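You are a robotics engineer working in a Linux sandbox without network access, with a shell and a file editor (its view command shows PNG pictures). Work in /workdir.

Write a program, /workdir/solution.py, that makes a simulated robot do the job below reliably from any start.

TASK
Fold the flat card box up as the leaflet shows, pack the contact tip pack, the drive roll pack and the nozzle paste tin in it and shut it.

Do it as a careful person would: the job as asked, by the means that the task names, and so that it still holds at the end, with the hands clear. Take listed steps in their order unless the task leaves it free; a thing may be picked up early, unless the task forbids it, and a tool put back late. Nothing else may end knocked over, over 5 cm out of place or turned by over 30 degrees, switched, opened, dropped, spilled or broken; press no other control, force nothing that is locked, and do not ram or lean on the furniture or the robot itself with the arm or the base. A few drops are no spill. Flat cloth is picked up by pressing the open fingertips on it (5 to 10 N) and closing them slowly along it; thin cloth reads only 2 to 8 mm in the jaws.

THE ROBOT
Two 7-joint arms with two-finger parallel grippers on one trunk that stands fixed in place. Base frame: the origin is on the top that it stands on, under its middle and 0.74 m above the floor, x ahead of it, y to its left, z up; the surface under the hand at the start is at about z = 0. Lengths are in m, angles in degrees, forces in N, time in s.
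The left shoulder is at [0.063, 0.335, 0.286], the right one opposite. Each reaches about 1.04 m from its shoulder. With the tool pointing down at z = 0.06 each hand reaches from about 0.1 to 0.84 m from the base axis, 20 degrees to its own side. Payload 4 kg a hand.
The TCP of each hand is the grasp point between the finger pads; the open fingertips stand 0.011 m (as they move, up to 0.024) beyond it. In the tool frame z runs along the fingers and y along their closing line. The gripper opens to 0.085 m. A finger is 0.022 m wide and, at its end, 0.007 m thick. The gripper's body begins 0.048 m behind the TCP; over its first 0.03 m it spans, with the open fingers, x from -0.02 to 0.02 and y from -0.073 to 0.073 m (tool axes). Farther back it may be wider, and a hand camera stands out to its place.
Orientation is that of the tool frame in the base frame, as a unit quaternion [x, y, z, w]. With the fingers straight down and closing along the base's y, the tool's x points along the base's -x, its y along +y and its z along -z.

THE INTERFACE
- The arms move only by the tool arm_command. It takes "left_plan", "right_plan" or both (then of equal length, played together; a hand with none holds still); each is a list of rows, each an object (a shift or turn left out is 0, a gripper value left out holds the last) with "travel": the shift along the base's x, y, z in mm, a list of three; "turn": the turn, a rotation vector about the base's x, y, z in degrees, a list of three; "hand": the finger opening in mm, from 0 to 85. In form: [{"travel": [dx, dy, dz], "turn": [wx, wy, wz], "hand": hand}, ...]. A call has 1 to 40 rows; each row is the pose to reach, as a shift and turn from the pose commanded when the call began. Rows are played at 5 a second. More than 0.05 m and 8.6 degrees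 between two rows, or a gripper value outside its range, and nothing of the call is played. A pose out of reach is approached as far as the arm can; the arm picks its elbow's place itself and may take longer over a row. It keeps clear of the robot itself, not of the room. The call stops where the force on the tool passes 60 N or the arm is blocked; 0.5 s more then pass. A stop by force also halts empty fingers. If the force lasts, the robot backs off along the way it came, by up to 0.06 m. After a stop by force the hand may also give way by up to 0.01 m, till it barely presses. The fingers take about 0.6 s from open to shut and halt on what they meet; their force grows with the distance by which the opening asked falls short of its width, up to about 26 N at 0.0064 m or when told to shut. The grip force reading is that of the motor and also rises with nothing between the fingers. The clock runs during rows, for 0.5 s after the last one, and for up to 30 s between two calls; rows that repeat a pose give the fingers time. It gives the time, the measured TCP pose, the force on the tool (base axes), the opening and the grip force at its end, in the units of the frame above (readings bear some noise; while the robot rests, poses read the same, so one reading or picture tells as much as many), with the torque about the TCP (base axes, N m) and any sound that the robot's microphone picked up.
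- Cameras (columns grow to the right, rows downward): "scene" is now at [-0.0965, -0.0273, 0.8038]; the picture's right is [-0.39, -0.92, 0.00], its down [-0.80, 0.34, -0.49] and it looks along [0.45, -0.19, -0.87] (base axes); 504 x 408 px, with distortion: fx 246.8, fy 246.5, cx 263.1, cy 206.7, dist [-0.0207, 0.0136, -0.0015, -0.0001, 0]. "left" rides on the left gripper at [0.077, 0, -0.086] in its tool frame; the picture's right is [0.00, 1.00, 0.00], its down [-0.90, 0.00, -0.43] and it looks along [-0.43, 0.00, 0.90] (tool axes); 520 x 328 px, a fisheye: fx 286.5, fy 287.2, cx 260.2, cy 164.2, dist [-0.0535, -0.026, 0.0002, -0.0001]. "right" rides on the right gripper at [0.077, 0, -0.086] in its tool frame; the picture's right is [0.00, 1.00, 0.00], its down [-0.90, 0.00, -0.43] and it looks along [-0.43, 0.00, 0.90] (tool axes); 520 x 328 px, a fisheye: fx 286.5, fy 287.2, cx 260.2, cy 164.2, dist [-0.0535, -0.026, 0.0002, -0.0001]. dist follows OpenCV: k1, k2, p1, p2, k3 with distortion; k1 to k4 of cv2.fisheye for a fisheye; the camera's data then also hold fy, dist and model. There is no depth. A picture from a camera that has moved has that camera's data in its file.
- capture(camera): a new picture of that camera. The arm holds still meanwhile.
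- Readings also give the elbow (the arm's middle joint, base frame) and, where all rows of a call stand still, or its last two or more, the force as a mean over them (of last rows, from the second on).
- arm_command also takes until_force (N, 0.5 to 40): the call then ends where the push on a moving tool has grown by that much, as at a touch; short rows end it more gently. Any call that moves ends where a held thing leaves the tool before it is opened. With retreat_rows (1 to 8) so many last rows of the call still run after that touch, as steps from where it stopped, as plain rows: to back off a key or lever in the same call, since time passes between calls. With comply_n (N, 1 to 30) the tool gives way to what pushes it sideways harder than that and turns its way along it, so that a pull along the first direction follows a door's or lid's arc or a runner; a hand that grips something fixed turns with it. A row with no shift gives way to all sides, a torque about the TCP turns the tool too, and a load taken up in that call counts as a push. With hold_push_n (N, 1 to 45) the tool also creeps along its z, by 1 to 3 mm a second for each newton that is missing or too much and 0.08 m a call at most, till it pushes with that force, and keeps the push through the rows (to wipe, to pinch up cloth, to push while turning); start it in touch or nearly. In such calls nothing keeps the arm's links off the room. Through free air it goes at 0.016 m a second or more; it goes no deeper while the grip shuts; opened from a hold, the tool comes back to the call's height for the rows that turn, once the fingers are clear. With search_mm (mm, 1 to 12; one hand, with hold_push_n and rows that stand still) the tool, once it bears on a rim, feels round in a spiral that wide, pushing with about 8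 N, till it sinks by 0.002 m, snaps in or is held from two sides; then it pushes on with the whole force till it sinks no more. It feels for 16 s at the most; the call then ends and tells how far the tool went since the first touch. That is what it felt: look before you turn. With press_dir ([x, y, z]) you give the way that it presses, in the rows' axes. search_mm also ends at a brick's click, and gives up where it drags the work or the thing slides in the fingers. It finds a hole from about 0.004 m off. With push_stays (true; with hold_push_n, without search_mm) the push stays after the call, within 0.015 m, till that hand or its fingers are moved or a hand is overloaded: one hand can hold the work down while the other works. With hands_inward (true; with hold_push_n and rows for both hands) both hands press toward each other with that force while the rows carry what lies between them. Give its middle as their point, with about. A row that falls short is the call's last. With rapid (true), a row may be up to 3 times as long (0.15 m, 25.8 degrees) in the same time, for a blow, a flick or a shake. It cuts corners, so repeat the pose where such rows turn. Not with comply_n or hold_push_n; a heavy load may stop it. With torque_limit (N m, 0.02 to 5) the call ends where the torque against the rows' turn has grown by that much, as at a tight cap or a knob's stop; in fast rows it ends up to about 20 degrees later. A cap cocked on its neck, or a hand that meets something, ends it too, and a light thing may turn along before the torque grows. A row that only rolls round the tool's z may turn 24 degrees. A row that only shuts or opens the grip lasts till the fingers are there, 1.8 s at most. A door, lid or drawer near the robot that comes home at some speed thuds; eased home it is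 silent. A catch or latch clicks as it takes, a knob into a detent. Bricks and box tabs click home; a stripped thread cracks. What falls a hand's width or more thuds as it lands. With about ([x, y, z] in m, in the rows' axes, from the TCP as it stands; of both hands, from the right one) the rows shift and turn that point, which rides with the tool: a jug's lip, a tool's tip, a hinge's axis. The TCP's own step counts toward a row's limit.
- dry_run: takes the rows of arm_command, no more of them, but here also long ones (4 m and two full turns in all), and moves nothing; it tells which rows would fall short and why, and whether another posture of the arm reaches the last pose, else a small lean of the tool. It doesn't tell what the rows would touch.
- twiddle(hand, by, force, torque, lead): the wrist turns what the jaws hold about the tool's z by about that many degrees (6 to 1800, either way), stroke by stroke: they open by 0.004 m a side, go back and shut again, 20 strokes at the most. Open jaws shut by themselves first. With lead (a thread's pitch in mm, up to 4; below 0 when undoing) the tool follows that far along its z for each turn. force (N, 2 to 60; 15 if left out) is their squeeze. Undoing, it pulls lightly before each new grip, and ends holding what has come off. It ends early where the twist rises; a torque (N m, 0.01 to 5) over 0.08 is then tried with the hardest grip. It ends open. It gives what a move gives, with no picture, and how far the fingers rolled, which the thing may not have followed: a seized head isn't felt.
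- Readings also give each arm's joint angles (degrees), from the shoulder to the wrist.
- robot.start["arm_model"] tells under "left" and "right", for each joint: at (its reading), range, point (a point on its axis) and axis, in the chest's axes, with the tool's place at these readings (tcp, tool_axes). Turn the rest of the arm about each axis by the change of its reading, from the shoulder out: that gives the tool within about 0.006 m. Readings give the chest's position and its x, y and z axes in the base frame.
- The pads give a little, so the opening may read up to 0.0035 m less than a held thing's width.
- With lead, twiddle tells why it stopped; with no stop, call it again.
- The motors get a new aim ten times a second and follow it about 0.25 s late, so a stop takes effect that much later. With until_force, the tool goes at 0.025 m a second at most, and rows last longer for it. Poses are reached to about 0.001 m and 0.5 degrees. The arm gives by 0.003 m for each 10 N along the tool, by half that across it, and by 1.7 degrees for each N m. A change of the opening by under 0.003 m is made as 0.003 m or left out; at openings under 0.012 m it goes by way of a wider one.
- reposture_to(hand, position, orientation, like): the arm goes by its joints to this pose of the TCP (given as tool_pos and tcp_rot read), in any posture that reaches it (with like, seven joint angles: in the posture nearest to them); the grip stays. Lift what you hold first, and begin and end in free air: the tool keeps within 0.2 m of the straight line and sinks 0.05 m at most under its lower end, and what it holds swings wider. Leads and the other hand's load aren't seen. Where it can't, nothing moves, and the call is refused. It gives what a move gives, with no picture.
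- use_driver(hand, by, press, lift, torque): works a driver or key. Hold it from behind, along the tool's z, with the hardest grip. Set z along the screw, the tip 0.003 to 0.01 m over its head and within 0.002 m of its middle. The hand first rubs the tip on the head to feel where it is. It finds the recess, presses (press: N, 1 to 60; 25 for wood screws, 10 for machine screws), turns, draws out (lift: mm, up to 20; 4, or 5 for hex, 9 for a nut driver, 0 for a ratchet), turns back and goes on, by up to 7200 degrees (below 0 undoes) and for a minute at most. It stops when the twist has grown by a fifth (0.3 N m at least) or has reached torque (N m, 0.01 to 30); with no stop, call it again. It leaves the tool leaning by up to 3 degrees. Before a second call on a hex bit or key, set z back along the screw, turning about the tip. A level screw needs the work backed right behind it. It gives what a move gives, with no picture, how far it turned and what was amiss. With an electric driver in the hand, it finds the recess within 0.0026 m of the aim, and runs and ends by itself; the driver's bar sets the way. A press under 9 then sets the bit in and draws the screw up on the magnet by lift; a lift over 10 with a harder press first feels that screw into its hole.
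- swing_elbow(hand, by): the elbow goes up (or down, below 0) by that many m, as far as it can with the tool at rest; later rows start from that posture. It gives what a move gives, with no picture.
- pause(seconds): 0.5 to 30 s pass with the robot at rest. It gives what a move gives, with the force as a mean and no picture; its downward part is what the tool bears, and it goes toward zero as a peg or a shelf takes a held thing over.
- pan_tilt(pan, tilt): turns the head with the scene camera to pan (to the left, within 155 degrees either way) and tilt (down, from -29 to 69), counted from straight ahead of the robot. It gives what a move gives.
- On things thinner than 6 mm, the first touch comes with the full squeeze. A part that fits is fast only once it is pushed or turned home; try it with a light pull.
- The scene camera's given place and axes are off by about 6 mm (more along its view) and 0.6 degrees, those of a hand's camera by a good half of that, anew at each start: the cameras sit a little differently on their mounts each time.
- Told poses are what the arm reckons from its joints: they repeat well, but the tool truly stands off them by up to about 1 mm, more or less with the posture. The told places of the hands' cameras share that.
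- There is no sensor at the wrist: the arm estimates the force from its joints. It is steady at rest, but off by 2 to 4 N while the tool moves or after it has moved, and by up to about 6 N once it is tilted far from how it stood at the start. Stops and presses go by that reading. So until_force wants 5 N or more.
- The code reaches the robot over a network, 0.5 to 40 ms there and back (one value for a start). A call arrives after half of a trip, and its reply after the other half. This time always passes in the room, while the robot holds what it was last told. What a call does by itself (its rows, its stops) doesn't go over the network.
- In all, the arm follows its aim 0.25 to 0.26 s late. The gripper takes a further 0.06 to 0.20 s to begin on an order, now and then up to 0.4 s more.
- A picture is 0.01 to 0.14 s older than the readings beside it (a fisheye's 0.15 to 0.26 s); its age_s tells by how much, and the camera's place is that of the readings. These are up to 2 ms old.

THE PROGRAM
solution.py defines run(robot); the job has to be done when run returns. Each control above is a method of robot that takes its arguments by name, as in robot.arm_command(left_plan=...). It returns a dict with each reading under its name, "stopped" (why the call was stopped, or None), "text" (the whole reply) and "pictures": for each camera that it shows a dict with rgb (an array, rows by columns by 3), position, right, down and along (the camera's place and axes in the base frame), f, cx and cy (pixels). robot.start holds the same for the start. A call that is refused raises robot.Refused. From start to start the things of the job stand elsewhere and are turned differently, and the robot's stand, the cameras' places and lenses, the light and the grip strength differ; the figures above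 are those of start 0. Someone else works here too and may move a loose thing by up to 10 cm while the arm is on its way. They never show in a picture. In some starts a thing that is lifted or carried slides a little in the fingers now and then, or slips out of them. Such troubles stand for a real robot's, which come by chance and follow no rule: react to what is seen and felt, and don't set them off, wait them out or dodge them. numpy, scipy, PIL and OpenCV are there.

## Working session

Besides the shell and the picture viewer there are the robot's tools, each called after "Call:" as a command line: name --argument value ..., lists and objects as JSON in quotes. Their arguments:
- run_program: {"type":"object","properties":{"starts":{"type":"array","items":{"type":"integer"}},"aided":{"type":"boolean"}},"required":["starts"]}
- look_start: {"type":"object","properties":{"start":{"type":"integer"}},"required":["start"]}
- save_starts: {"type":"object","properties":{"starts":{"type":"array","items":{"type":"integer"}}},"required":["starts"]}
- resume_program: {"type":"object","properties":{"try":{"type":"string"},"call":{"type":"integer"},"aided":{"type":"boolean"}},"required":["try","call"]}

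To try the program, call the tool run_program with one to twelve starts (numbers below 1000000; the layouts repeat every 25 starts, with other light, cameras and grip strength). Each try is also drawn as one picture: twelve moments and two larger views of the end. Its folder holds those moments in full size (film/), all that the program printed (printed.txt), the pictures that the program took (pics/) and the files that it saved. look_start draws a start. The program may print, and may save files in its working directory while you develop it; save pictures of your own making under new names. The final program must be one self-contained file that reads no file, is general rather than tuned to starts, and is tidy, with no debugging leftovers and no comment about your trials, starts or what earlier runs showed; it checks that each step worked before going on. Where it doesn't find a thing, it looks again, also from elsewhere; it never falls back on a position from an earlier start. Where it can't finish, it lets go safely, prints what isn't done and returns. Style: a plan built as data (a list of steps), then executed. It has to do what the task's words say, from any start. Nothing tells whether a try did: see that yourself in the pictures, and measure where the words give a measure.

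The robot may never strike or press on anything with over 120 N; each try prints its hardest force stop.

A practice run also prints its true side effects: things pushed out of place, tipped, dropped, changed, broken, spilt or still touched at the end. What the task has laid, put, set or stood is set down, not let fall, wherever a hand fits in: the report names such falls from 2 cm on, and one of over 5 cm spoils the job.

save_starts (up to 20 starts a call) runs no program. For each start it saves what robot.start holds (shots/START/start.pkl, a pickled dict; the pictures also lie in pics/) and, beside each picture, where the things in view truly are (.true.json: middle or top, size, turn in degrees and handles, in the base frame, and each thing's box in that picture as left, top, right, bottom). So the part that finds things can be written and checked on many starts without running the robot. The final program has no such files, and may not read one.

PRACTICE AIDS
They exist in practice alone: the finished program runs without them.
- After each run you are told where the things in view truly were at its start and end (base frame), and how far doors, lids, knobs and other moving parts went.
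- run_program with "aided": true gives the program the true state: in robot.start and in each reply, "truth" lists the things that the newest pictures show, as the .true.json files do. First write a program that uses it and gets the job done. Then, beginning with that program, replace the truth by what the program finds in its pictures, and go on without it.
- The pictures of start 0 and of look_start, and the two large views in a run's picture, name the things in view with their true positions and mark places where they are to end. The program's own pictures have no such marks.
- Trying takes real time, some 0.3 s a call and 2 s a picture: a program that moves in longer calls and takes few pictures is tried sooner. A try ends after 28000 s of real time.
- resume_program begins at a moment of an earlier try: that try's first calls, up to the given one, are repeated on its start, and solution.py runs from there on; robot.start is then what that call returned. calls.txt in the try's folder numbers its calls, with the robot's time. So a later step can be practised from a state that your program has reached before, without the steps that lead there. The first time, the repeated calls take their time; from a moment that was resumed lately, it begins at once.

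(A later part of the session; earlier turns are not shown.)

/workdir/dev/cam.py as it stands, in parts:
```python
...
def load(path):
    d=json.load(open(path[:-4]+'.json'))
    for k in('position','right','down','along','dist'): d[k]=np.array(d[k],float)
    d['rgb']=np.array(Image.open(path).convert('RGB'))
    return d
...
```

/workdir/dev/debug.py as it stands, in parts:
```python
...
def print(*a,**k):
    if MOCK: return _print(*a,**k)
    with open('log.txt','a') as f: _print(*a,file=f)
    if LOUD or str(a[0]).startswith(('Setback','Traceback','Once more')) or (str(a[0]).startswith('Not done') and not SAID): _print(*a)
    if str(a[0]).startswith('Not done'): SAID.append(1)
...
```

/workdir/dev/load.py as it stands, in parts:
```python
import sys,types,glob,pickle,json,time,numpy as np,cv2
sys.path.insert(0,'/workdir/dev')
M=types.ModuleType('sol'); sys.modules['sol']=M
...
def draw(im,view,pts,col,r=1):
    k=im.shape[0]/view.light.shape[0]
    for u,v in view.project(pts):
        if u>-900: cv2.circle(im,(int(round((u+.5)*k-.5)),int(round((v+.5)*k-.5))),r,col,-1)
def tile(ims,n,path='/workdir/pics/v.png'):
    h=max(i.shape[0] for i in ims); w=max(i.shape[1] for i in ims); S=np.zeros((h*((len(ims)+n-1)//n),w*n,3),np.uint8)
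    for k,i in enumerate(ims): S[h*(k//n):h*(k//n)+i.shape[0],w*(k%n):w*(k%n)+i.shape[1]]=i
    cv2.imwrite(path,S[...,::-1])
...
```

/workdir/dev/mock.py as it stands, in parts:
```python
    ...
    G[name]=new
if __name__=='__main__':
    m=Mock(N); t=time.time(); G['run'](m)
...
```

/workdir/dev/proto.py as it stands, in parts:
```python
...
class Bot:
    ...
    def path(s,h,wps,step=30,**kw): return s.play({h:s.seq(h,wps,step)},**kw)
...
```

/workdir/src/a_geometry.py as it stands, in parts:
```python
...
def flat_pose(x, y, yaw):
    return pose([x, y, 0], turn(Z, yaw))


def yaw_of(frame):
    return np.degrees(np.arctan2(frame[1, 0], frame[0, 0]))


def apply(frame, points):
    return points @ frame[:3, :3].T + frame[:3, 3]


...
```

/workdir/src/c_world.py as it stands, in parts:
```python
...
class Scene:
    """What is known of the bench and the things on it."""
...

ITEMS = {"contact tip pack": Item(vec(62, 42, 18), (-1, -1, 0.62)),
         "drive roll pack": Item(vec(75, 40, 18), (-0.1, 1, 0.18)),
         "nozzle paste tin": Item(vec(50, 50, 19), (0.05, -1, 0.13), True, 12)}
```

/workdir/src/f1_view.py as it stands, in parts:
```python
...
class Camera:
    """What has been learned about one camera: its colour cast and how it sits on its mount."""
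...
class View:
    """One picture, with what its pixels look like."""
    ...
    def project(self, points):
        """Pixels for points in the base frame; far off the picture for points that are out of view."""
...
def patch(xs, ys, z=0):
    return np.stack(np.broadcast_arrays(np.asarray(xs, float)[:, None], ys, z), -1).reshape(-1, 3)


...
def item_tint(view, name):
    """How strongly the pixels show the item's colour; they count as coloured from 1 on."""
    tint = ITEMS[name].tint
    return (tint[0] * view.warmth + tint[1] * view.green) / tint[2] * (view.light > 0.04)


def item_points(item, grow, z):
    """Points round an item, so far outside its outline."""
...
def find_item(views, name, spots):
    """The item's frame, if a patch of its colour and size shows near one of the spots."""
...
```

View /workdir/pics/v.png

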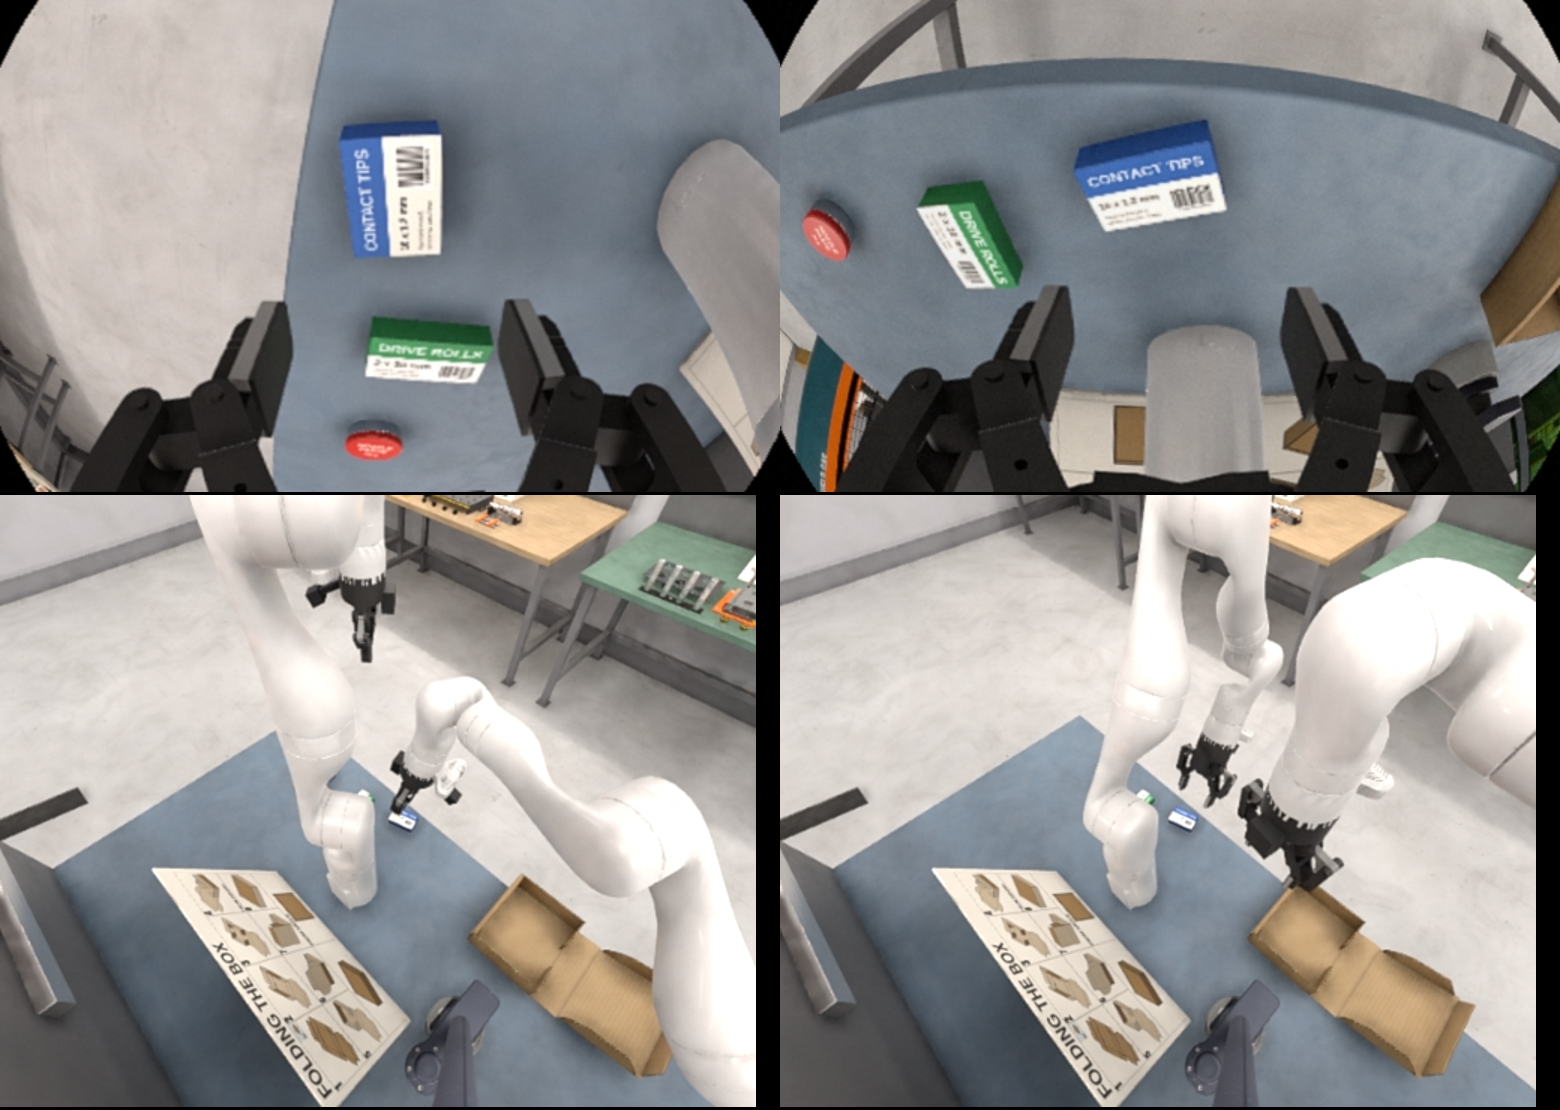

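```bash
cd /workdir; export OMP_NUM_THREADS=1 OPENBLAS_NUM_THREADS=1; cat > dev/t_item.py <<'E'
import sys; sys.path.insert(0,'/workdir/dev')
from load import *
import os
def pic(d,name):
    p=json.load(open(f'{d}/pics/{name}.json')); p['rgb']=cv2.imread(f'{d}/pics/{name}.png')[...,::-1].copy(); p.setdefault('model','pinhole'); return p
if __name__=='__main__':
    d='runs/095_start2026'; names=sorted(f[:-4] for f in os.listdir(d+'/pics') if f.endswith('png'))
    sc=Scene(); cams={k:Camera(None) for k in('left','right','scene')}
    sc.leaflet=flat_pose(-900,900,0)
    none=(np.zeros((1,3))+1e4,np.ones(1))
    for n in names[:60]: View(cams[n.split('_')[1]],pic(d,n),sc,*none)
    spots=patch(np.arange(0,600,8),np.arange(100,700,8),14)
    for a in ['602_right','608_left','614_right','620_left']:
        b=f'{int(a[:3])+1}_scene'
        vs=[View(cams[n.split('_')[1]],pic(d,n),sc,*none) for n in (a,b)]
        for sel in ([0,1],[0],[1]):
            f=find_item([vs[k] for k in sel],'contact tip pack',spots); print(a,sel,None if f is None else (f[:2,3],round(yaw_of(f))))
    ims=[]
    for a in ['602_right','608_left']:
        v=View(cams[a.split('_')[1]],pic(d,a),sc,*none); col=item_tint(v,'contact tip pack')>1
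        im=v.rgb.astype(np.uint8)//2; im[v.table]=(0,90,90); im[v.card]=(120,80,0); im[col]=(0,0,255); ims.append(cv2.resize(im,None,fx=1.5,fy=1.5))
        print(np.median(v.warmth[v.table]))
    tile(ims,2)
E
python3 dev/t_item.py
```

```text
602_right [0, 1] (array([253.4, 374.1]), -73)
602_right [0] (array([253.6, 374.2]), -73)
602_right [1] None
608_left [0, 1] (array([262.2, 370.9]), -73)
608_left [0] (array([262.2, 370.9]), -73)
608_left [1] None
614_right [0, 1] (array([253.3, 373.7]), -73)
614_right [0] (array([253.4, 373.6]), -73)
614_right [1] None
620_left [0, 1] (array([268.5, 376.2]), -22)
620_left [0] (array([263.3, 370.9]), -73)
620_left [1] None
-0.22631508827209493
-0.21677356719970722
```

View /workdir/pics/v.png

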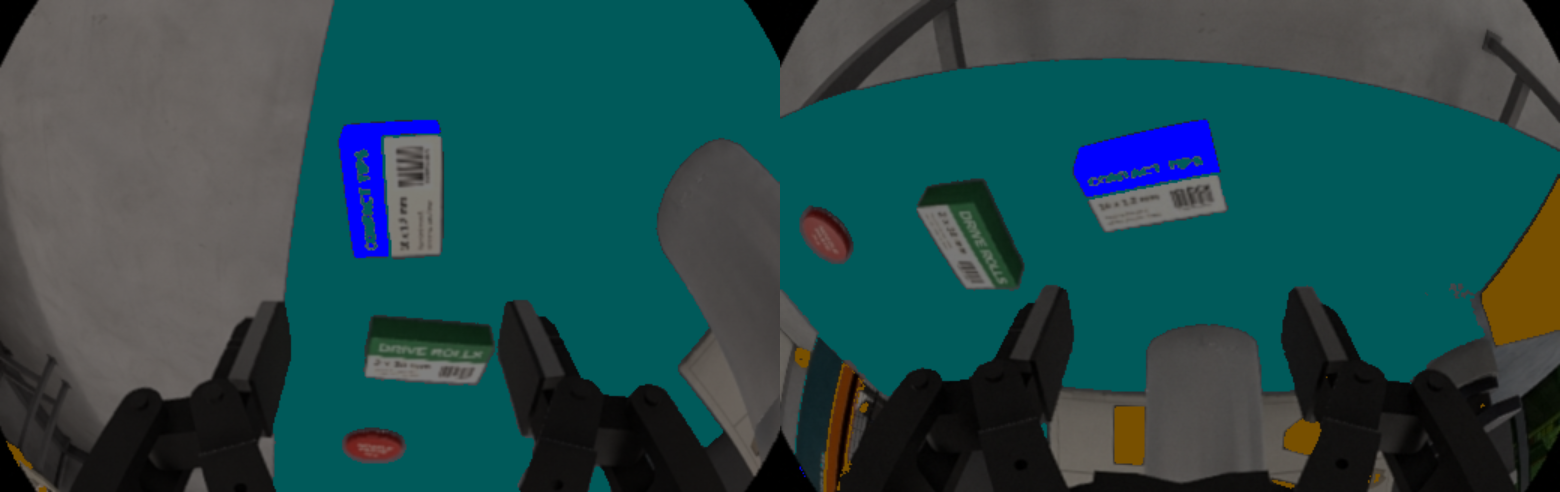

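```bash
cd /workdir; export OMP_NUM_THREADS=1 OPENBLAS_NUM_THREADS=1; cat > /tmp/t.py <<'E'
import sys; sys.path.insert(0,'/workdir/dev')
from t_item import *
d='runs/095_start2026'; names=sorted(f[:-4] for f in os.listdir(d+'/pics') if f.endswith('png'))
sc=Scene(); cams={k:Camera(None) for k in('left','right','scene')}
sc.leaflet=flat_pose(-900,900,0); none=(np.zeros((1,3))+1e4,np.ones(1))
for n in names[:60]: View(cams[n.split('_')[1]],pic(d,n),sc,*none)
T=flat_pose(255,374,-73); it=ITEMS['contact tip pack']; ims=[]
for n in ['602_right','603_scene','608_left','609_scene','620_left','621_scene']:
    v=View(cams[n.split('_')[1]],pic(d,n),sc,*none); c=v.project(T[:3,3][None]+9*Z)[0]; R=70 if 'scene' not in n else 24; k=500/(2*R)
    x0,y0=int(c[0]-R),int(c[1]-R); im=cv2.resize(v.rgb[max(y0,0):y0+2*R,x0:x0+2*R].astype(np.uint8),None,fx=k,fy=k,interpolation=cv2.INTER_CUBIC); y0=max(y0,0)
    for z,col in((0,(255,0,0)),(18,(255,255,0))):
        for u,w in v.project(apply(T,item_points(it,0,z))): cv2.circle(im,(int((u-x0+.5)*k),int((w-y0+.5)*k)),3,col,-1)
    ims.append(im)
tile([ims[k] for k in(0,2,4,1,3,5)],3)
E
python3 /tmp/t.py; grep -h -A3 '"contact tip pack"' shots/1/pics/*scene.true.json | head; python3 - <<'E'
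import json,glob
for f in sorted(glob.glob('/workdir/shots/*/pics/*scene.true.json')):
    T=json.load(open(f)); T=T if isinstance(T,list) else T.get('things',T)
    print(f.split('/')[3],[(t['name'][:4],t.get('size')) for t in T if 'pack' in t['name'] or 'tin' in t['name']])
E
```

```text
{"time_s": 0.0, "things": [{"name": "flat card box", "centre": [0.166, 0.147, 0.002], "size": [0.173, 0.153, 0.003], "yaw": 174.0, "tilt": 0, "foot_top_z": [0.0, 0.003], "box": [256, 192, 309, 243]}, {"name": "contact tip pack", "centre": [0.255, 0.374, 0.009], "size": [0.062, 0.042, 0.018], "yaw": -73.0, "tilt": 0, "foot_top_z": [0.0, 0.018], "box": [246, 167, 262, 179]}, {"name": "flat card box inside", "top": [0.166, 0.146, 0.003], "size": [0.146, 0.116], "yaw": 174.0}, {"name": "drive roll pack", "centre": [0.205, 0.482, 0.009], "size": [0.075, 0.04, 0.018], "yaw": -174.0, "tilt": 0, "foot_top_z": [0.0, 0.018], "box": [230, 159, 238, 166]}, {"name": "nozzle paste tin", "centre": [0.211, 0.615, 0.01], "size": [0.05, 0.05, 0.019], "yaw": 180.0, "tilt": 0, "foot_top_z": [0.0, 0.019]}, {"name": "flat card box left back ear", "centre": [0.268, 0.034, 0.002], "handles": [[0.255, 0.013, 0.002]], "moves": "turns", "axis": [-0.99, 0.1, 0.0], "pivot": [0.271, 0.063, 0.002], "now": 0.0, "shut_open": [90.0, 0.0], "box": [310, 206, 325, 222]}, {"name": "flat card box left side", "centre": [0.278, 0.136, 0.002], "moves": "turns", "axis": [-0.1, -0.99, 0.0], "pivot": [0.252, 0.139, 0.002], "now": -0.0, "shut_open": [90.0, 0.0], "box": [283, 185, 316, 213]}, {"name": "flat card box left lid wing", "centre": [0.247, -0.066, 0.002], "handles": [[0.262, -0.08, 0.002]], "moves": "turns", "axis": [-0.1, -0.99, 0.0], "pivot": [0.227, -0.061, 0.002], "now": 0.0, "shut_open": [90.0, 0.0], "box": [320, 222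, 348, 246]}, {"name": "flat card box left front ear", "centre": [0.288, 0.238, 0.002], "handles": [[0.28, 0.262, 0.002]], "moves": "turns", "axis": [0.99, -0.1, 0.0], "pivot": [0.286, 0.209, 0.002], "now": -0.0, "shut_open": [90.0, 0.0], "box": [274, 178, 291, 192]}, {"name": "flat card box back wall", "centre": [0.155, 0.045, 0.002], "moves": "turns", "axis": [-0.99, 0.1, 0.0], "pivot": [0.158, 0.071, 0.002], "now": -0.0, "shut_open": [90.0, 0.0], "box": [283, 214, 320, 252]}, {"name": "flat card box lid", "centre": [0.145, -0.053, 0.002], "moves": "turns", "axis": [-0.99, 0.1, 0.0], "pivot": [0.153, 0.019, 0.002], "now": 0.0, "shut_open": [90.0, 0.0], "box": [298, 223, 347, 278]}, {"name": "flat card box front wall", "centre": [0.176, 0.25, 0.002], "moves": "turns", "axis": [0.99, -0.1, 0.0], "pivot": [0.173, 0.224, 0.002], "now": -0.0, "shut_open": [90.0, 0.0], "box": [246, 184, 282, 218]}, {"name": "flat card box wall top", "centre": [0.179, 0.28, 0.002], "moves": "turns", "axis": [0.99, -0.1, 0.0], "pivot": [0.179, 0.276, 0.002], "now": -0.0, "shut_open": [90.0, 0.0], "box": [246, 184, 273, 209]}, {"name": "flat card box inner wall", "centre": [0.182, 0.309, 0.002], "handles": [[0.184, 0.327, 0.002]], "moves": "turns", "axis": [0.99, -0.1, 0.0], "pivot": [0.179, 0.283, 0.002], "now": -0.0, "shut_open": [90.0, 0.0], "box": [242, 178, 272, 208]}, {"name": "flat card box lid flap", "centre": [0.136, -0.146, 0.002], "handles": [[0.134, -0.161, 0.002]], "moves": "turns", "axis": [-0.99, 0.1, 0.0], "pivot": [0.138, -0.124, 0.002], "now": 0.0, "shut_open": [90.0, 0.0], "box": [323, 248, 353, 283]}, {"name": "flat card box right back ear", "centre": [0.043, 0.057, 0.002], "handles": [[0.045, 0.034, 0.002]], "moves": "turns", "axis": [-0.99, 0.1, 0.0], "pivot": [0.045, 0.086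, 0.002], "now": 0.0, "shut_open": [90.0, 0.0], "box": [273, 243, 292, 259]}]}
0 [('cont', [0.062, 0.042, 0.018]), ('driv', [0.075, 0.04, 0.018]), ('nozz', [0.05, 0.05, 0.019])]
1 [('cont', [0.062, 0.042, 0.018]), ('driv', [0.075, 0.04, 0.018]), ('nozz', [0.05, 0.05, 0.019])]
10 [('cont', [0.062, 0.042, 0.018]), ('driv', [0.075, 0.04, 0.018]), ('nozz', [0.05, 0.05, 0.019])]
11 [('cont', [0.062, 0.042, 0.018]), ('driv', [0.075, 0.04, 0.018]), ('nozz', [0.05, 0.05, 0.019])]
12 [('cont', [0.062, 0.042, 0.018]), ('driv', [0.075, 0.04, 0.018]), ('nozz', [0.05, 0.05, 0.019])]
13 [('cont', [0.062, 0.042, 0.018]), ('driv', [0.075, 0.04, 0.018]), ('nozz', [0.05, 0.05, 0.019])]
14 [('cont', [0.062, 0.042, 0.018]), ('driv', [0.075, 0.04, 0.018]), ('nozz', [0.05, 0.05, 0.019])]
15 [('cont', [0.062, 0.042, 0.018]), ('driv', [0.075, 0.04, 0.018]), ('nozz', [0.05, 0.05, 0.019])]
16 [('cont', [0.062, 0.042, 0.018]), ('driv', [0.075, 0.04, 0.018]), ('nozz', [0.05, 0.05, 0.019])]
17 [('cont', [0.062, 0.042, 0.018]), ('driv', [0.075, 0.04, 0.018]), ('nozz', [0.05, 0.05, 0.019])]
18 [('cont', [0.062, 0.042, 0.018]), ('driv', [0.075, 0.04, 0.018]), ('nozz', [0.05, 0.05, 0.019])]
19 [('cont', [0.062, 0.042, 0.018]), ('driv', [0.075, 0.04, 0.018]), ('nozz', [0.05, 0.05, 0.019])]
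2 [('cont', [0.062, 0.042, 0.018]), ('driv', [0.075, 0.04, 0.018]), ('nozz', [0.05, 0.05, 0.019])]
20 [('cont', [0.062, 0.042, 0.018]), ('driv', [0.075, 0.04, 0.018]), ('nozz', [0.05, 0.05, 0.019])]
21 [('cont', [0.062, 0.042, 0.018]), ('driv', [0.075, 0.04, 0.018]), ('nozz', [0.05, 0.05, 0.019])]
22 [('cont', [0.062, 0.042, 0.018]), ('driv', [0.075, 0.04, 0.018]), ('nozz', [0.05, 0.05, 0.019])]
23 [('cont', [0.062, 0.042, 0.018]), ('driv', [0.075, 0.04, 0.018]), ('nozz', [0.05, 0.05, 0.019])]
24 [('cont', [0.062, 0.042, 0.018]), ('driv', [0.075, 0.04, 0.018]), ('nozz', [0.05, 0.05, 0.019])]
3 [('cont', [0.062, 0.042, 0.018]), ('driv', [0.075, 0.04, 0.018]), ('nozz', [0.05, 0.05, 0.019])]
4 [('cont', [0.062, 0.042, 0.018]), ('driv', [0.075, 0.04, 0.018]), ('nozz', [0.05, 0.05, 0.019])]
5 [('cont', [0.062, 0.042, 0.018]), ('driv', [0.075, 0.04, 0.018]), ('nozz', [0.05, 0.05, 0.019])]
6 [('cont', [0.062, 0.042, 0.018]), ('driv', [0.075, 0.04, 0.018]), ('nozz', [0.05, 0.05, 0.019])]
7 [('cont', [0.062, 0.042, 0.018]), ('driv', [0.075, 0.04, 0.018]), ('nozz', [0.05, 0.05, 0.019])]
8 [('cont', [0.062, 0.042, 0.018]), ('driv', [0.075, 0.04, 0.018]), ('nozz', [0.05, 0.05, 0.019])]
9 [('cont', [0.062, 0.042, 0.018]), ('driv', [0.075, 0.04, 0.018]), ('nozz', [0.05, 0.05, 0.019])]
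```

View /workdir/pics/v.png

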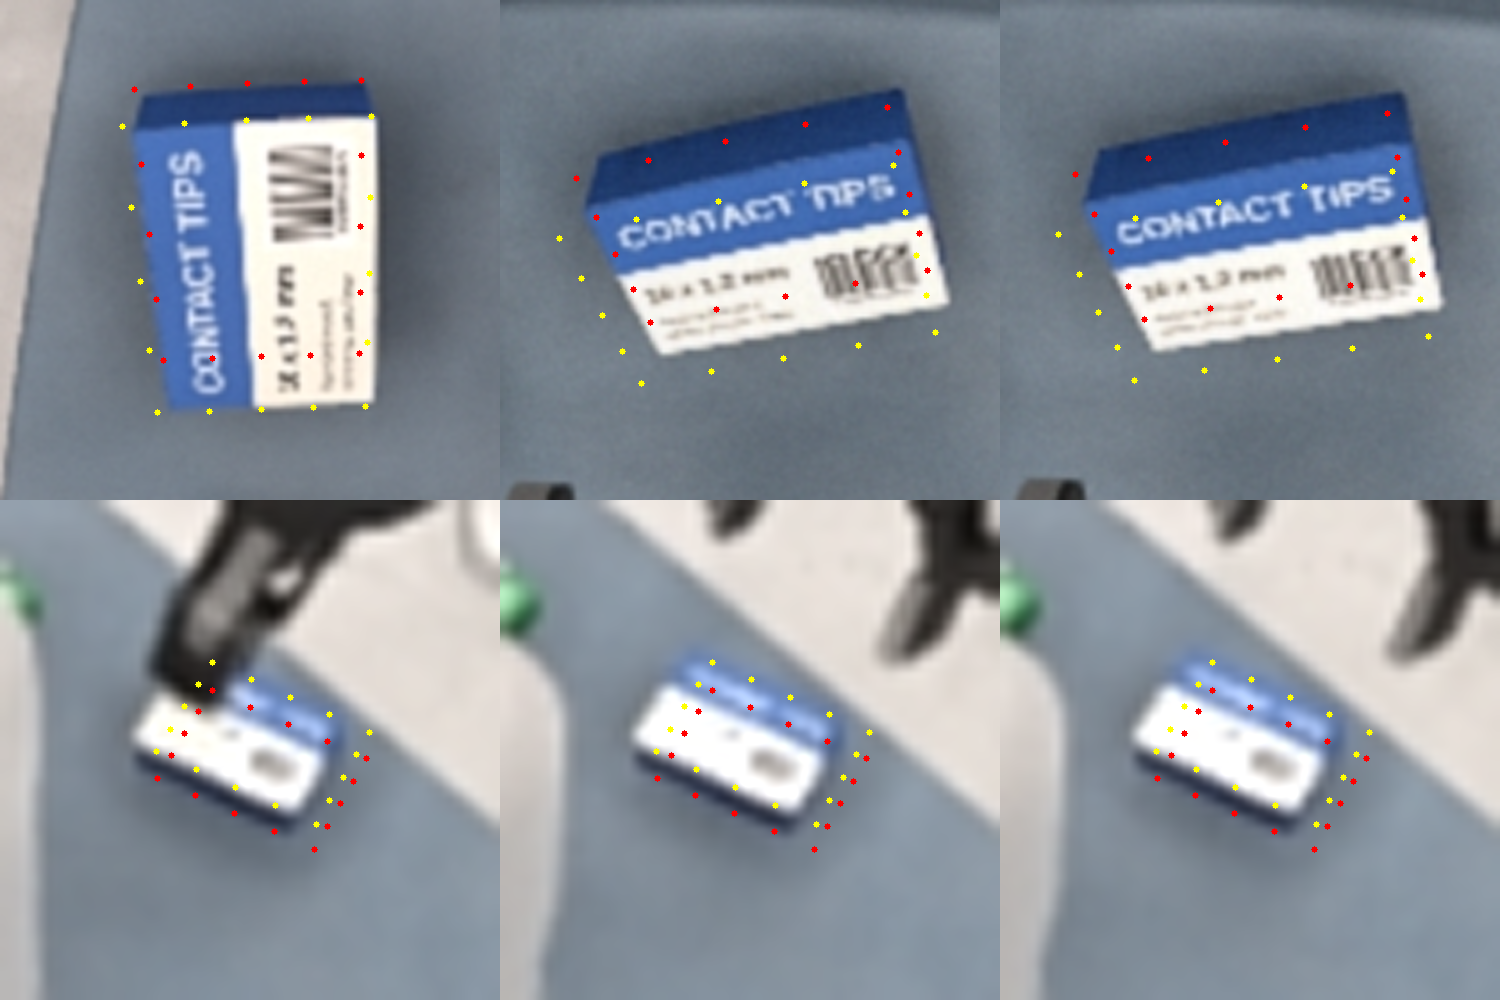

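```bash
cd /workdir; ls runs/095_start7156/pics | grep png | tail -42 | tr '\n' ' '; ls runs/095_start7156/film; grep -n "" runs/095_start7156/calls.txt | awk '{printf "%s:%s:%s ", $1,$2,$4}' | tr ' ' '\n' | sed 's/^[0-9]*://' | sed -n '560,640p' | tr '\n' ' '; echo; ls runs/095_start10234/pics | grep png | tail -8 | tr '\n' ' '; sed -n '296,318p' runs/095_start10234/calls.txt
```

```text
766_scene.png 769_scene.png 772_scene.png 775_scene.png 778_scene.png 781_left.png 782_right.png 783_scene.png 788_right.png 789_scene.png 793_right.png 794_scene.png 798_right.png 799_scene.png 803_scene.png 806_scene.png 809_scene.png 812_scene.png 815_scene.png 818_left.png 819_right.png 820_scene.png 825_right.png 826_scene.png 830_right.png 831_scene.png 835_right.png 836_scene.png 840_scene.png 843_scene.png 846_scene.png 849_scene.png 852_scene.png 855_left.png 856_right.png 857_scene.png 862_right.png 863_scene.png 867_right.png 868_scene.png 872_right.png 873_scene.png 00_0s.png
01_783s.png
02_966s.png
03_1016s.png
04_1061s.png
05_1088s.png
06_1102s.png
07_1128s.png
08_1151s.png
09_1166s.png
10_1181s.png
11_1190s.png
560:909.3:pause 561:909.3:capture 562:911.2:pan_tilt 563:912.2:pause 564:912.2:capture 565:914.1:pan_tilt 566:915.1:pause 567:915.1:capture 568:918.9:pan_tilt 569:919.9:pause 570:919.9:capture 571:920.0:capture 572:920.0:capture 573:923.3:reposture_to 574:924.0:arm_command 575:925.2:pan_tilt 576:926.2:pause 577:926.2:capture 578:926.2:capture 579:927.3:reposture_to 580:928.0:arm_command 581:929.0:pause 582:929.1:capture 583:929.1:capture 584:930.8:reposture_to 585:931.5:arm_command 586:932.5:pause 587:932.5:capture 588:932.6:capture 589:936.7:reposture_to 590:938.9:pan_tilt 591:939.9:pause 592:939.9:capture 593:941.8:pan_tilt 594:942.8:pause 595:942.8:capture 596:944.7:pan_tilt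 597:945.7:pause 598:945.7:capture 599:947.5:pan_tilt 600:948.5:pause 601:948.5:capture 602:950.4:pan_tilt 603:951.4:pause 604:951.4:capture 605:955.8:pan_tilt 606:956.8:pause 607:956.8:capture 608:956.9:capture 609:956.9:capture 610:960.1:reposture_to 611:960.8:arm_command 612:962.0:pan_tilt 613:963.0:pause 614:963.0:capture 615:963.1:capture 616:964.2:reposture_to 617:964.9:arm_command 618:965.9:pause 619:966.0:capture 620:966.0:capture 621:967.7:reposture_to 622:968.4:arm_command 623:969.4:pause 624:969.4:capture 625:969.5:capture 626:973.7:reposture_to 627:975.9:pan_tilt 628:976.9:pause 629:976.9:capture 630:978.7:pan_tilt 631:979.7:pause 632:979.7:capture 633:981.6:pan_tilt 634:982.6:pause 635:982.6:capture 636:984.5:pan_tilt 637:985.5:pause 638:985.5:capture 639:987.4:pan_tilt 640:988.4:pause 
323_right.png 324_scene.png 329_left.png 330_right.png 331_scene.png 342_left.png 343_right.png 344_scene.png 296 442.0 s capture
297 445.6 s reposture_to
298 447.3 s reposture_to
299 448.4 s arm_command
300 449.4 s pause
301 449.4 s capture
302 449.5 s capture
303 449.5 s capture
304 450.9 s arm_command
305 452.2 s arm_command
306 453.6 s arm_command
307 456.5 s arm_command
308 457.6 s arm_command
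309 459.5 s arm_command
310 460.4 s arm_command
311 461.3 s arm_command
312 462.2 s arm_command
313 463.2 s pause
314 463.3 s capture
315 463.3 s capture
316 463.3 s capture
317 465.2 s arm_command
318 466.1 s arm_command
```

View /workdir/runs/095_start7156/film.png

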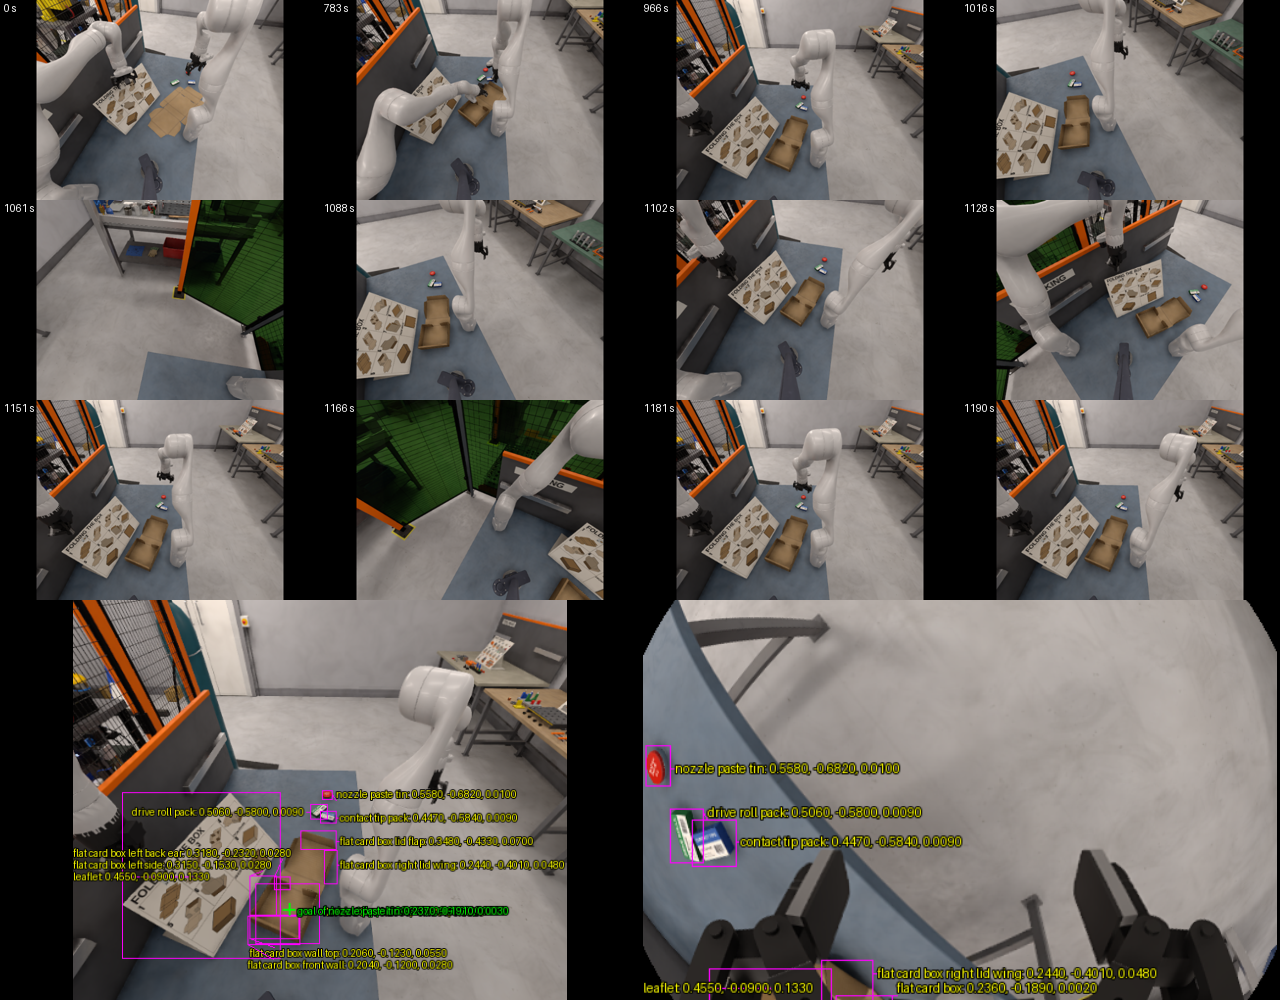

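```bash
cd /workdir; export OMP_NUM_THREADS=1 OPENBLAS_NUM_THREADS=1; cat > /tmp/t.py <<'E'
import sys; sys.path.insert(0,'/workdir/dev')
from t_item import *
d='runs/095_start7156'; names=sorted(f[:-4] for f in os.listdir(d+'/pics') if f.endswith('png'))
print([n for n in names if 500<int(n[:3])<620 and 'scene' not in n])
sc=Scene(); cams={k:Camera(None) for k in('left','right','scene')}
sc.leaflet=flat_pose(-900,900,0); none=(np.zeros((1,3))+1e4,np.ones(1))
for n in names[:60]: View(cams[n.split('_')[1]],pic(d,n),sc,*none)
spots=patch(np.arange(300,700,8),np.arange(-800,-400,8),14); ims=[]
for n in [n for n in names if 525<int(n[:3])<620 and 'right' in n][:9]:
    v=View(cams[n.split('_')[1]],pic(d,n),sc,*none); im=v.rgb.astype(np.uint8).copy()
    s=View(cams['scene'],pic(d,f'{int(n[:3])+1}_scene'),sc,*none)
    for name in list(ITEMS)[:2]:
        for vs,col in(([v],(255,255,0)),([v,s],(255,0,0))):
            f=find_item(vs,name,spots); print(n,name[:5],len(vs),None if f is None else (f[:2,3],round(yaw_of(f))))
            if f is not None: draw(im,v,apply(f,item_points(ITEMS[name],0,18)),col)
    ims.append(im)
tile(ims,3)
E
python3 /tmp/t.py
```

```text
['509_right', '517_right', '525_left', '526_right', '543_left', '544_right', '556_left', '557_right', '565_right', '576_right', '596_left', '597_right', '603_right', '608_right', '613_right']
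526_right conta 1 None
526_right conta 2 (array([ 387.4, -640.3]), -41)
526_right drive 1 None
526_right drive 2 (array([ 515.1, -570. ]), -82)
544_right conta 1 None
544_right conta 2 (array([ 387.4, -640.3]), -41)
544_right drive 1 None
544_right drive 2 (array([ 515.8, -570.5]), -82)
557_right conta 1 None
557_right conta 2 None
557_right drive 1 None
557_right drive 2 (array([ 515.8, -570. ]), -83)
565_right conta 1 (array([ 445.1, -633.1]), 58)
565_right conta 2 (array([ 445.1, -633.1]), 58)
565_right drive 1 (array([ 507. , -580.6]), -84)
565_right drive 2 (array([ 507.3, -578.7]), -82)
576_right conta 1 (array([ 449. , -589.4]), 24)
576_right conta 2 (array([ 475.7, -577. ]), 19)
576_right drive 1 (array([ 507.3, -585.7]), -84)
576_right drive 2 (array([ 508.7, -584.8]), -82)
597_right conta 1 (array([ 445.4, -587.7]), 22)
597_right conta 2 (array([ 465. , -578.8]), 22)
597_right drive 1 (array([ 502.8, -585. ]), -82)
597_right drive 2 (array([ 508. , -581.7]), -73)
603_right conta 1 (array([ 447.2, -588.3]), 24)
603_right conta 2 (array([ 493.6, -571.5]), 17)
603_right drive 1 (array([ 508.1, -585.3]), -83)
603_right drive 2 (array([ 509.3, -584.7]), -82)
608_right conta 1 (array([ 447.2, -587.5]), 24)
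608_right conta 2 (array([ 493.6, -571.5]), 15)
608_right drive 1 (array([ 508.9, -585.2]), -84)
608_right drive 2 (array([ 509.3, -584.7]), -83)
613_right conta 1 (array([ 447.7, -589.3]), 24)
613_right conta 2 (array([ 485.6, -575.5]), 17)
613_right drive 1 (array([ 507.5, -585.4]), -83)
613_right drive 2 (array([ 508. , -584.2]), -83)
```

View /workdir/pics/v.png

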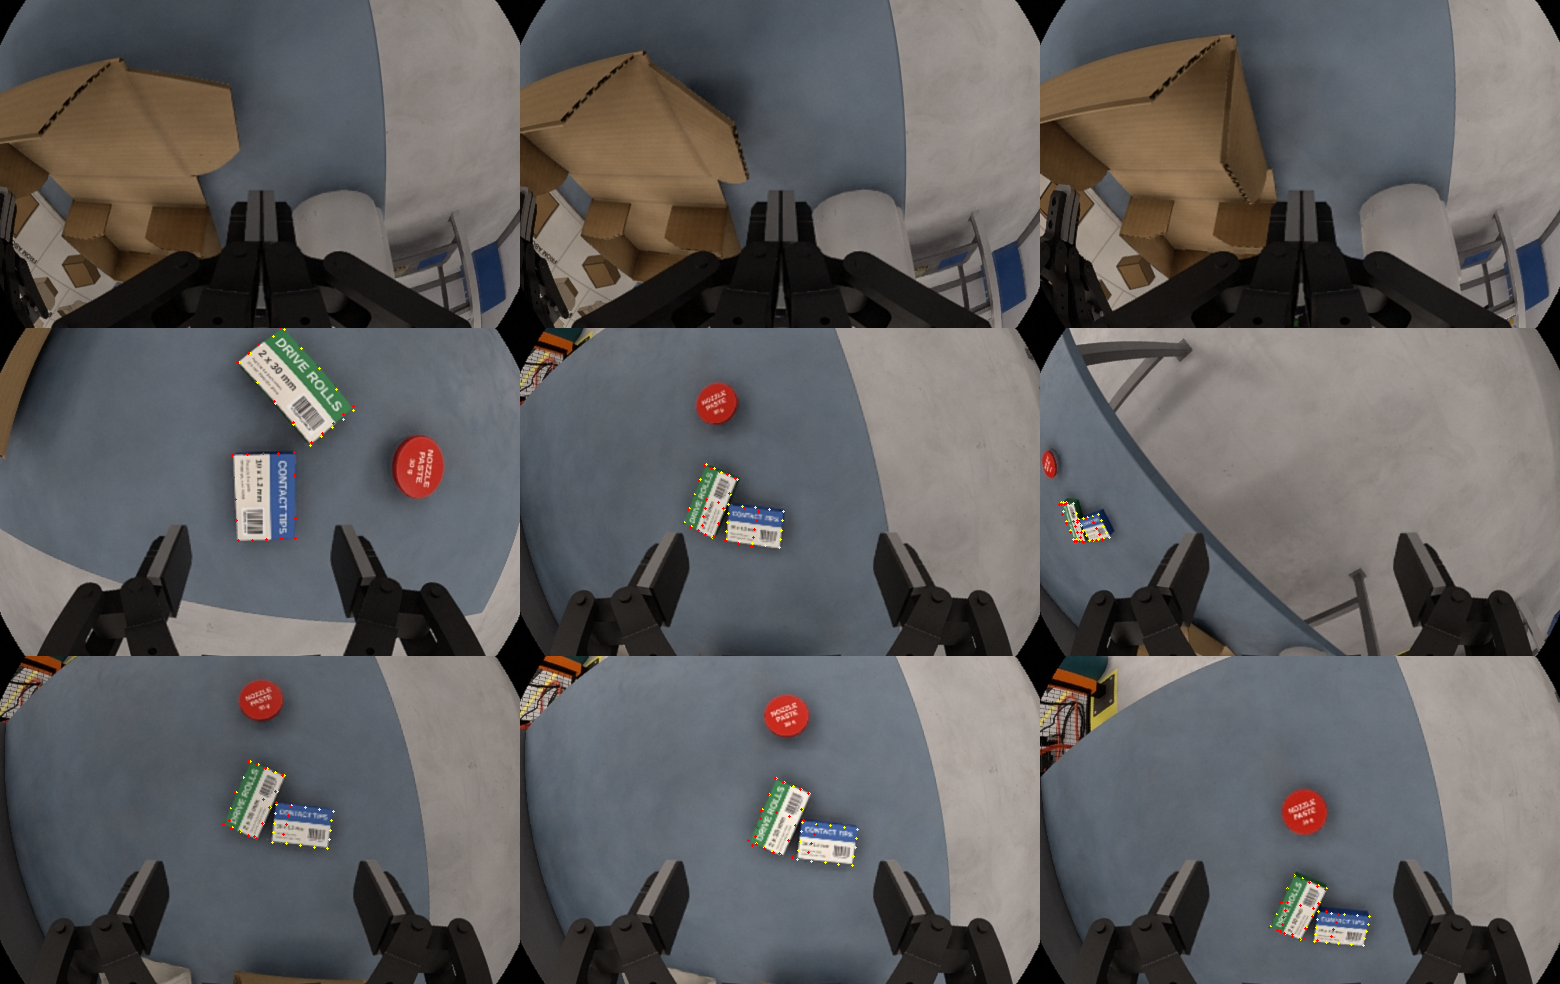

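```bash
cd /workdir; ls runs/095_start10234/film; python3 - <<'E'
from PIL import Image
import json
fs=['329_left','330_right','331_scene','342_left','343_right','344_scene']
W=Image.new('RGB',(1560,820))
for i,f in enumerate(fs):
    im=Image.open(f'runs/095_start10234/pics/{f}.png'); W.paste(im,((i%3)*520,(i//3)*410)); j=json.load(open(f'runs/095_start10234/pics/{f}.json')); print(f,j['position'],j['along'],j['right'])
W.save('pics/v.png')
E
grep -n "def ear_ways" -A48 src/g_ops.py
```

```text
00_0s.png
01_32s.png
02_68s.png
03_98s.png
04_130s.png
05_181s.png
06_255s.png
07_302s.png
08_347s.png
09_397s.png
10_442s.png
11_497s.png
329_left [0.0057, -0.1005, 0.1806] [0.4535, -0.2318, -0.8606] [-0.0957, 0.9473, -0.3057]
330_right [0.3365, -0.2873, 0.1489] [-0.7794, -0.077, -0.6219] [0.0992, -0.995, -0.0012]
331_scene [-0.1141, -0.046, 0.8] [0.3136, -0.314, -0.8962] [-0.7076, -0.7066, 0.0]
342_left [0.0289, -0.2333, 0.1434] [0.4353, -0.0196, -0.9001] [-0.0991, 0.9927, -0.0695]
343_right [0.3369, -0.2881, 0.1458] [-0.7791, -0.077, -0.6222] [0.0994, -0.995, -0.0013]
344_scene [-0.1141, -0.046, 0.8] [0.3136, -0.314, -0.8962] [-0.7076, -0.7066, 0.0]
130:def ear_ways(sx, sy):
131-    """The shut fingers sweep an ear in by its foot, open and squeeze it flat against the side, and then pinch the side upright."""
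132-    ways = []
133-    for side, (outward, endward, cost) in product((Y, -Y), ((18, 0, 0), (18, 12, .03), (18, 24, .12), (24, -8, .15))):
134-        def at(out, along, up, lean=2):
135-            axes = turn(Y, lean) @ upright(side, sx * sy * Y, endward)
136-            return crease_frame(("side", sx)) @ pose([out, sx * sy * (EAR_Y + along), up + 11 * abs(axes[2, 0])], axes)
137-
138-        def sweep(angle, opening=0):
139-            (cosine, sine), late = cos_sin(angle), np.clip((angle - 35) / 30, 0, 1)
140-            radius = 46 - 4 * late
141-            return at(9 - radius * sine - 7 * late + opening / 2, 12.5 + radius * cosine, 11 + 13 * late,
142-                      outward + (2 - outward) * late), opening
143-
144-        shut, astride = (at(-2, -34, 26), 0), at(-0.5, -36, 26, -1)
145-        moves = [
146-            [(at(74, 42, 75, outward), 0), at(54, 42, 12, outward)],
147-            [sweep(angle) for angle in range(-39, 66, 13)],
148-            [sweep(65, opening) for opening in (14, 28, 42, 56, 64, 64)],
149-            [sweep(80, 64), sweep(90, 64), at(-8, 2, 25)] + [(at(out, along, 26), opening) for out, along, opening in (
150-                (-14, -4, 52), (-15, -12, 48), (-14, -20, 42), (-10, -27, 30), (-6, -32, 16))] + [shut, shut, shut],
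151-            [(at(-2, -34, 26), 36), at(-2, -34, 26), at(-8, -36, 36), *[at(-21, -36, 36)] * 4, at(-8, -36, 50), at(-2, -36, 66)],
152-            [at(0, -36, 66), astride, *[(astride, 0)] * 4, *[(astride, 30)] * 2, at(0, -36, 85)]]
153-        keys = [moves[0][0][0], moves[0][1], sweep(45)[0], sweep(90, 64)[0], shut[0], moves[-1][-1]]
154-        ways.append(Way(np.array(keys), 40, cost, {"moves": moves}))
155-    return ways
156-
157-
158-def carried(frame, waypoints):
159-    return [(frame @ point[0], point[1]) if isinstance(point, tuple) else frame @ point for point in waypoints]
160-
161-
162-def fold_ear(rig, hand, way, box):
163-    for k, waypoints in enumerate(way.detail["moves"]):
164-        rig.move(hand, *carried(box, waypoints), step=30 if k == 0 else 12)
165-
166-
167-def pinching_ways(walls):
168-    """Ways to take hold of a raised wall from above."""
169-    ways = []
170-    for name, slide, (axes, cost) in product(walls, (0, -25, 25), stances((Y, -Y), (0, -15, 15, -30, 30))):
171-        grip = crease_frame(name, slide) @ pose([-3.5 * (name == "front"), 0, 24 + tip_extent(axes, Z)], axes)
172-        ways.append(Way(np.array([shifted(grip, 62 * Z), grip]), 45, cost + abs(slide) / 500))
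173-    return ways
174-
175-
176-# Strokes on the front wall, as (out, up, opening, lean); those that iron its top crease give the force in place of the opening.
177-SWING_UP = [(20, 80), (-12, 86), (-30, 80), (10, 88), (50, 90, 0, 8)]
178-STAND_UP = [(out, up, 0, 24) for out, up in (
```

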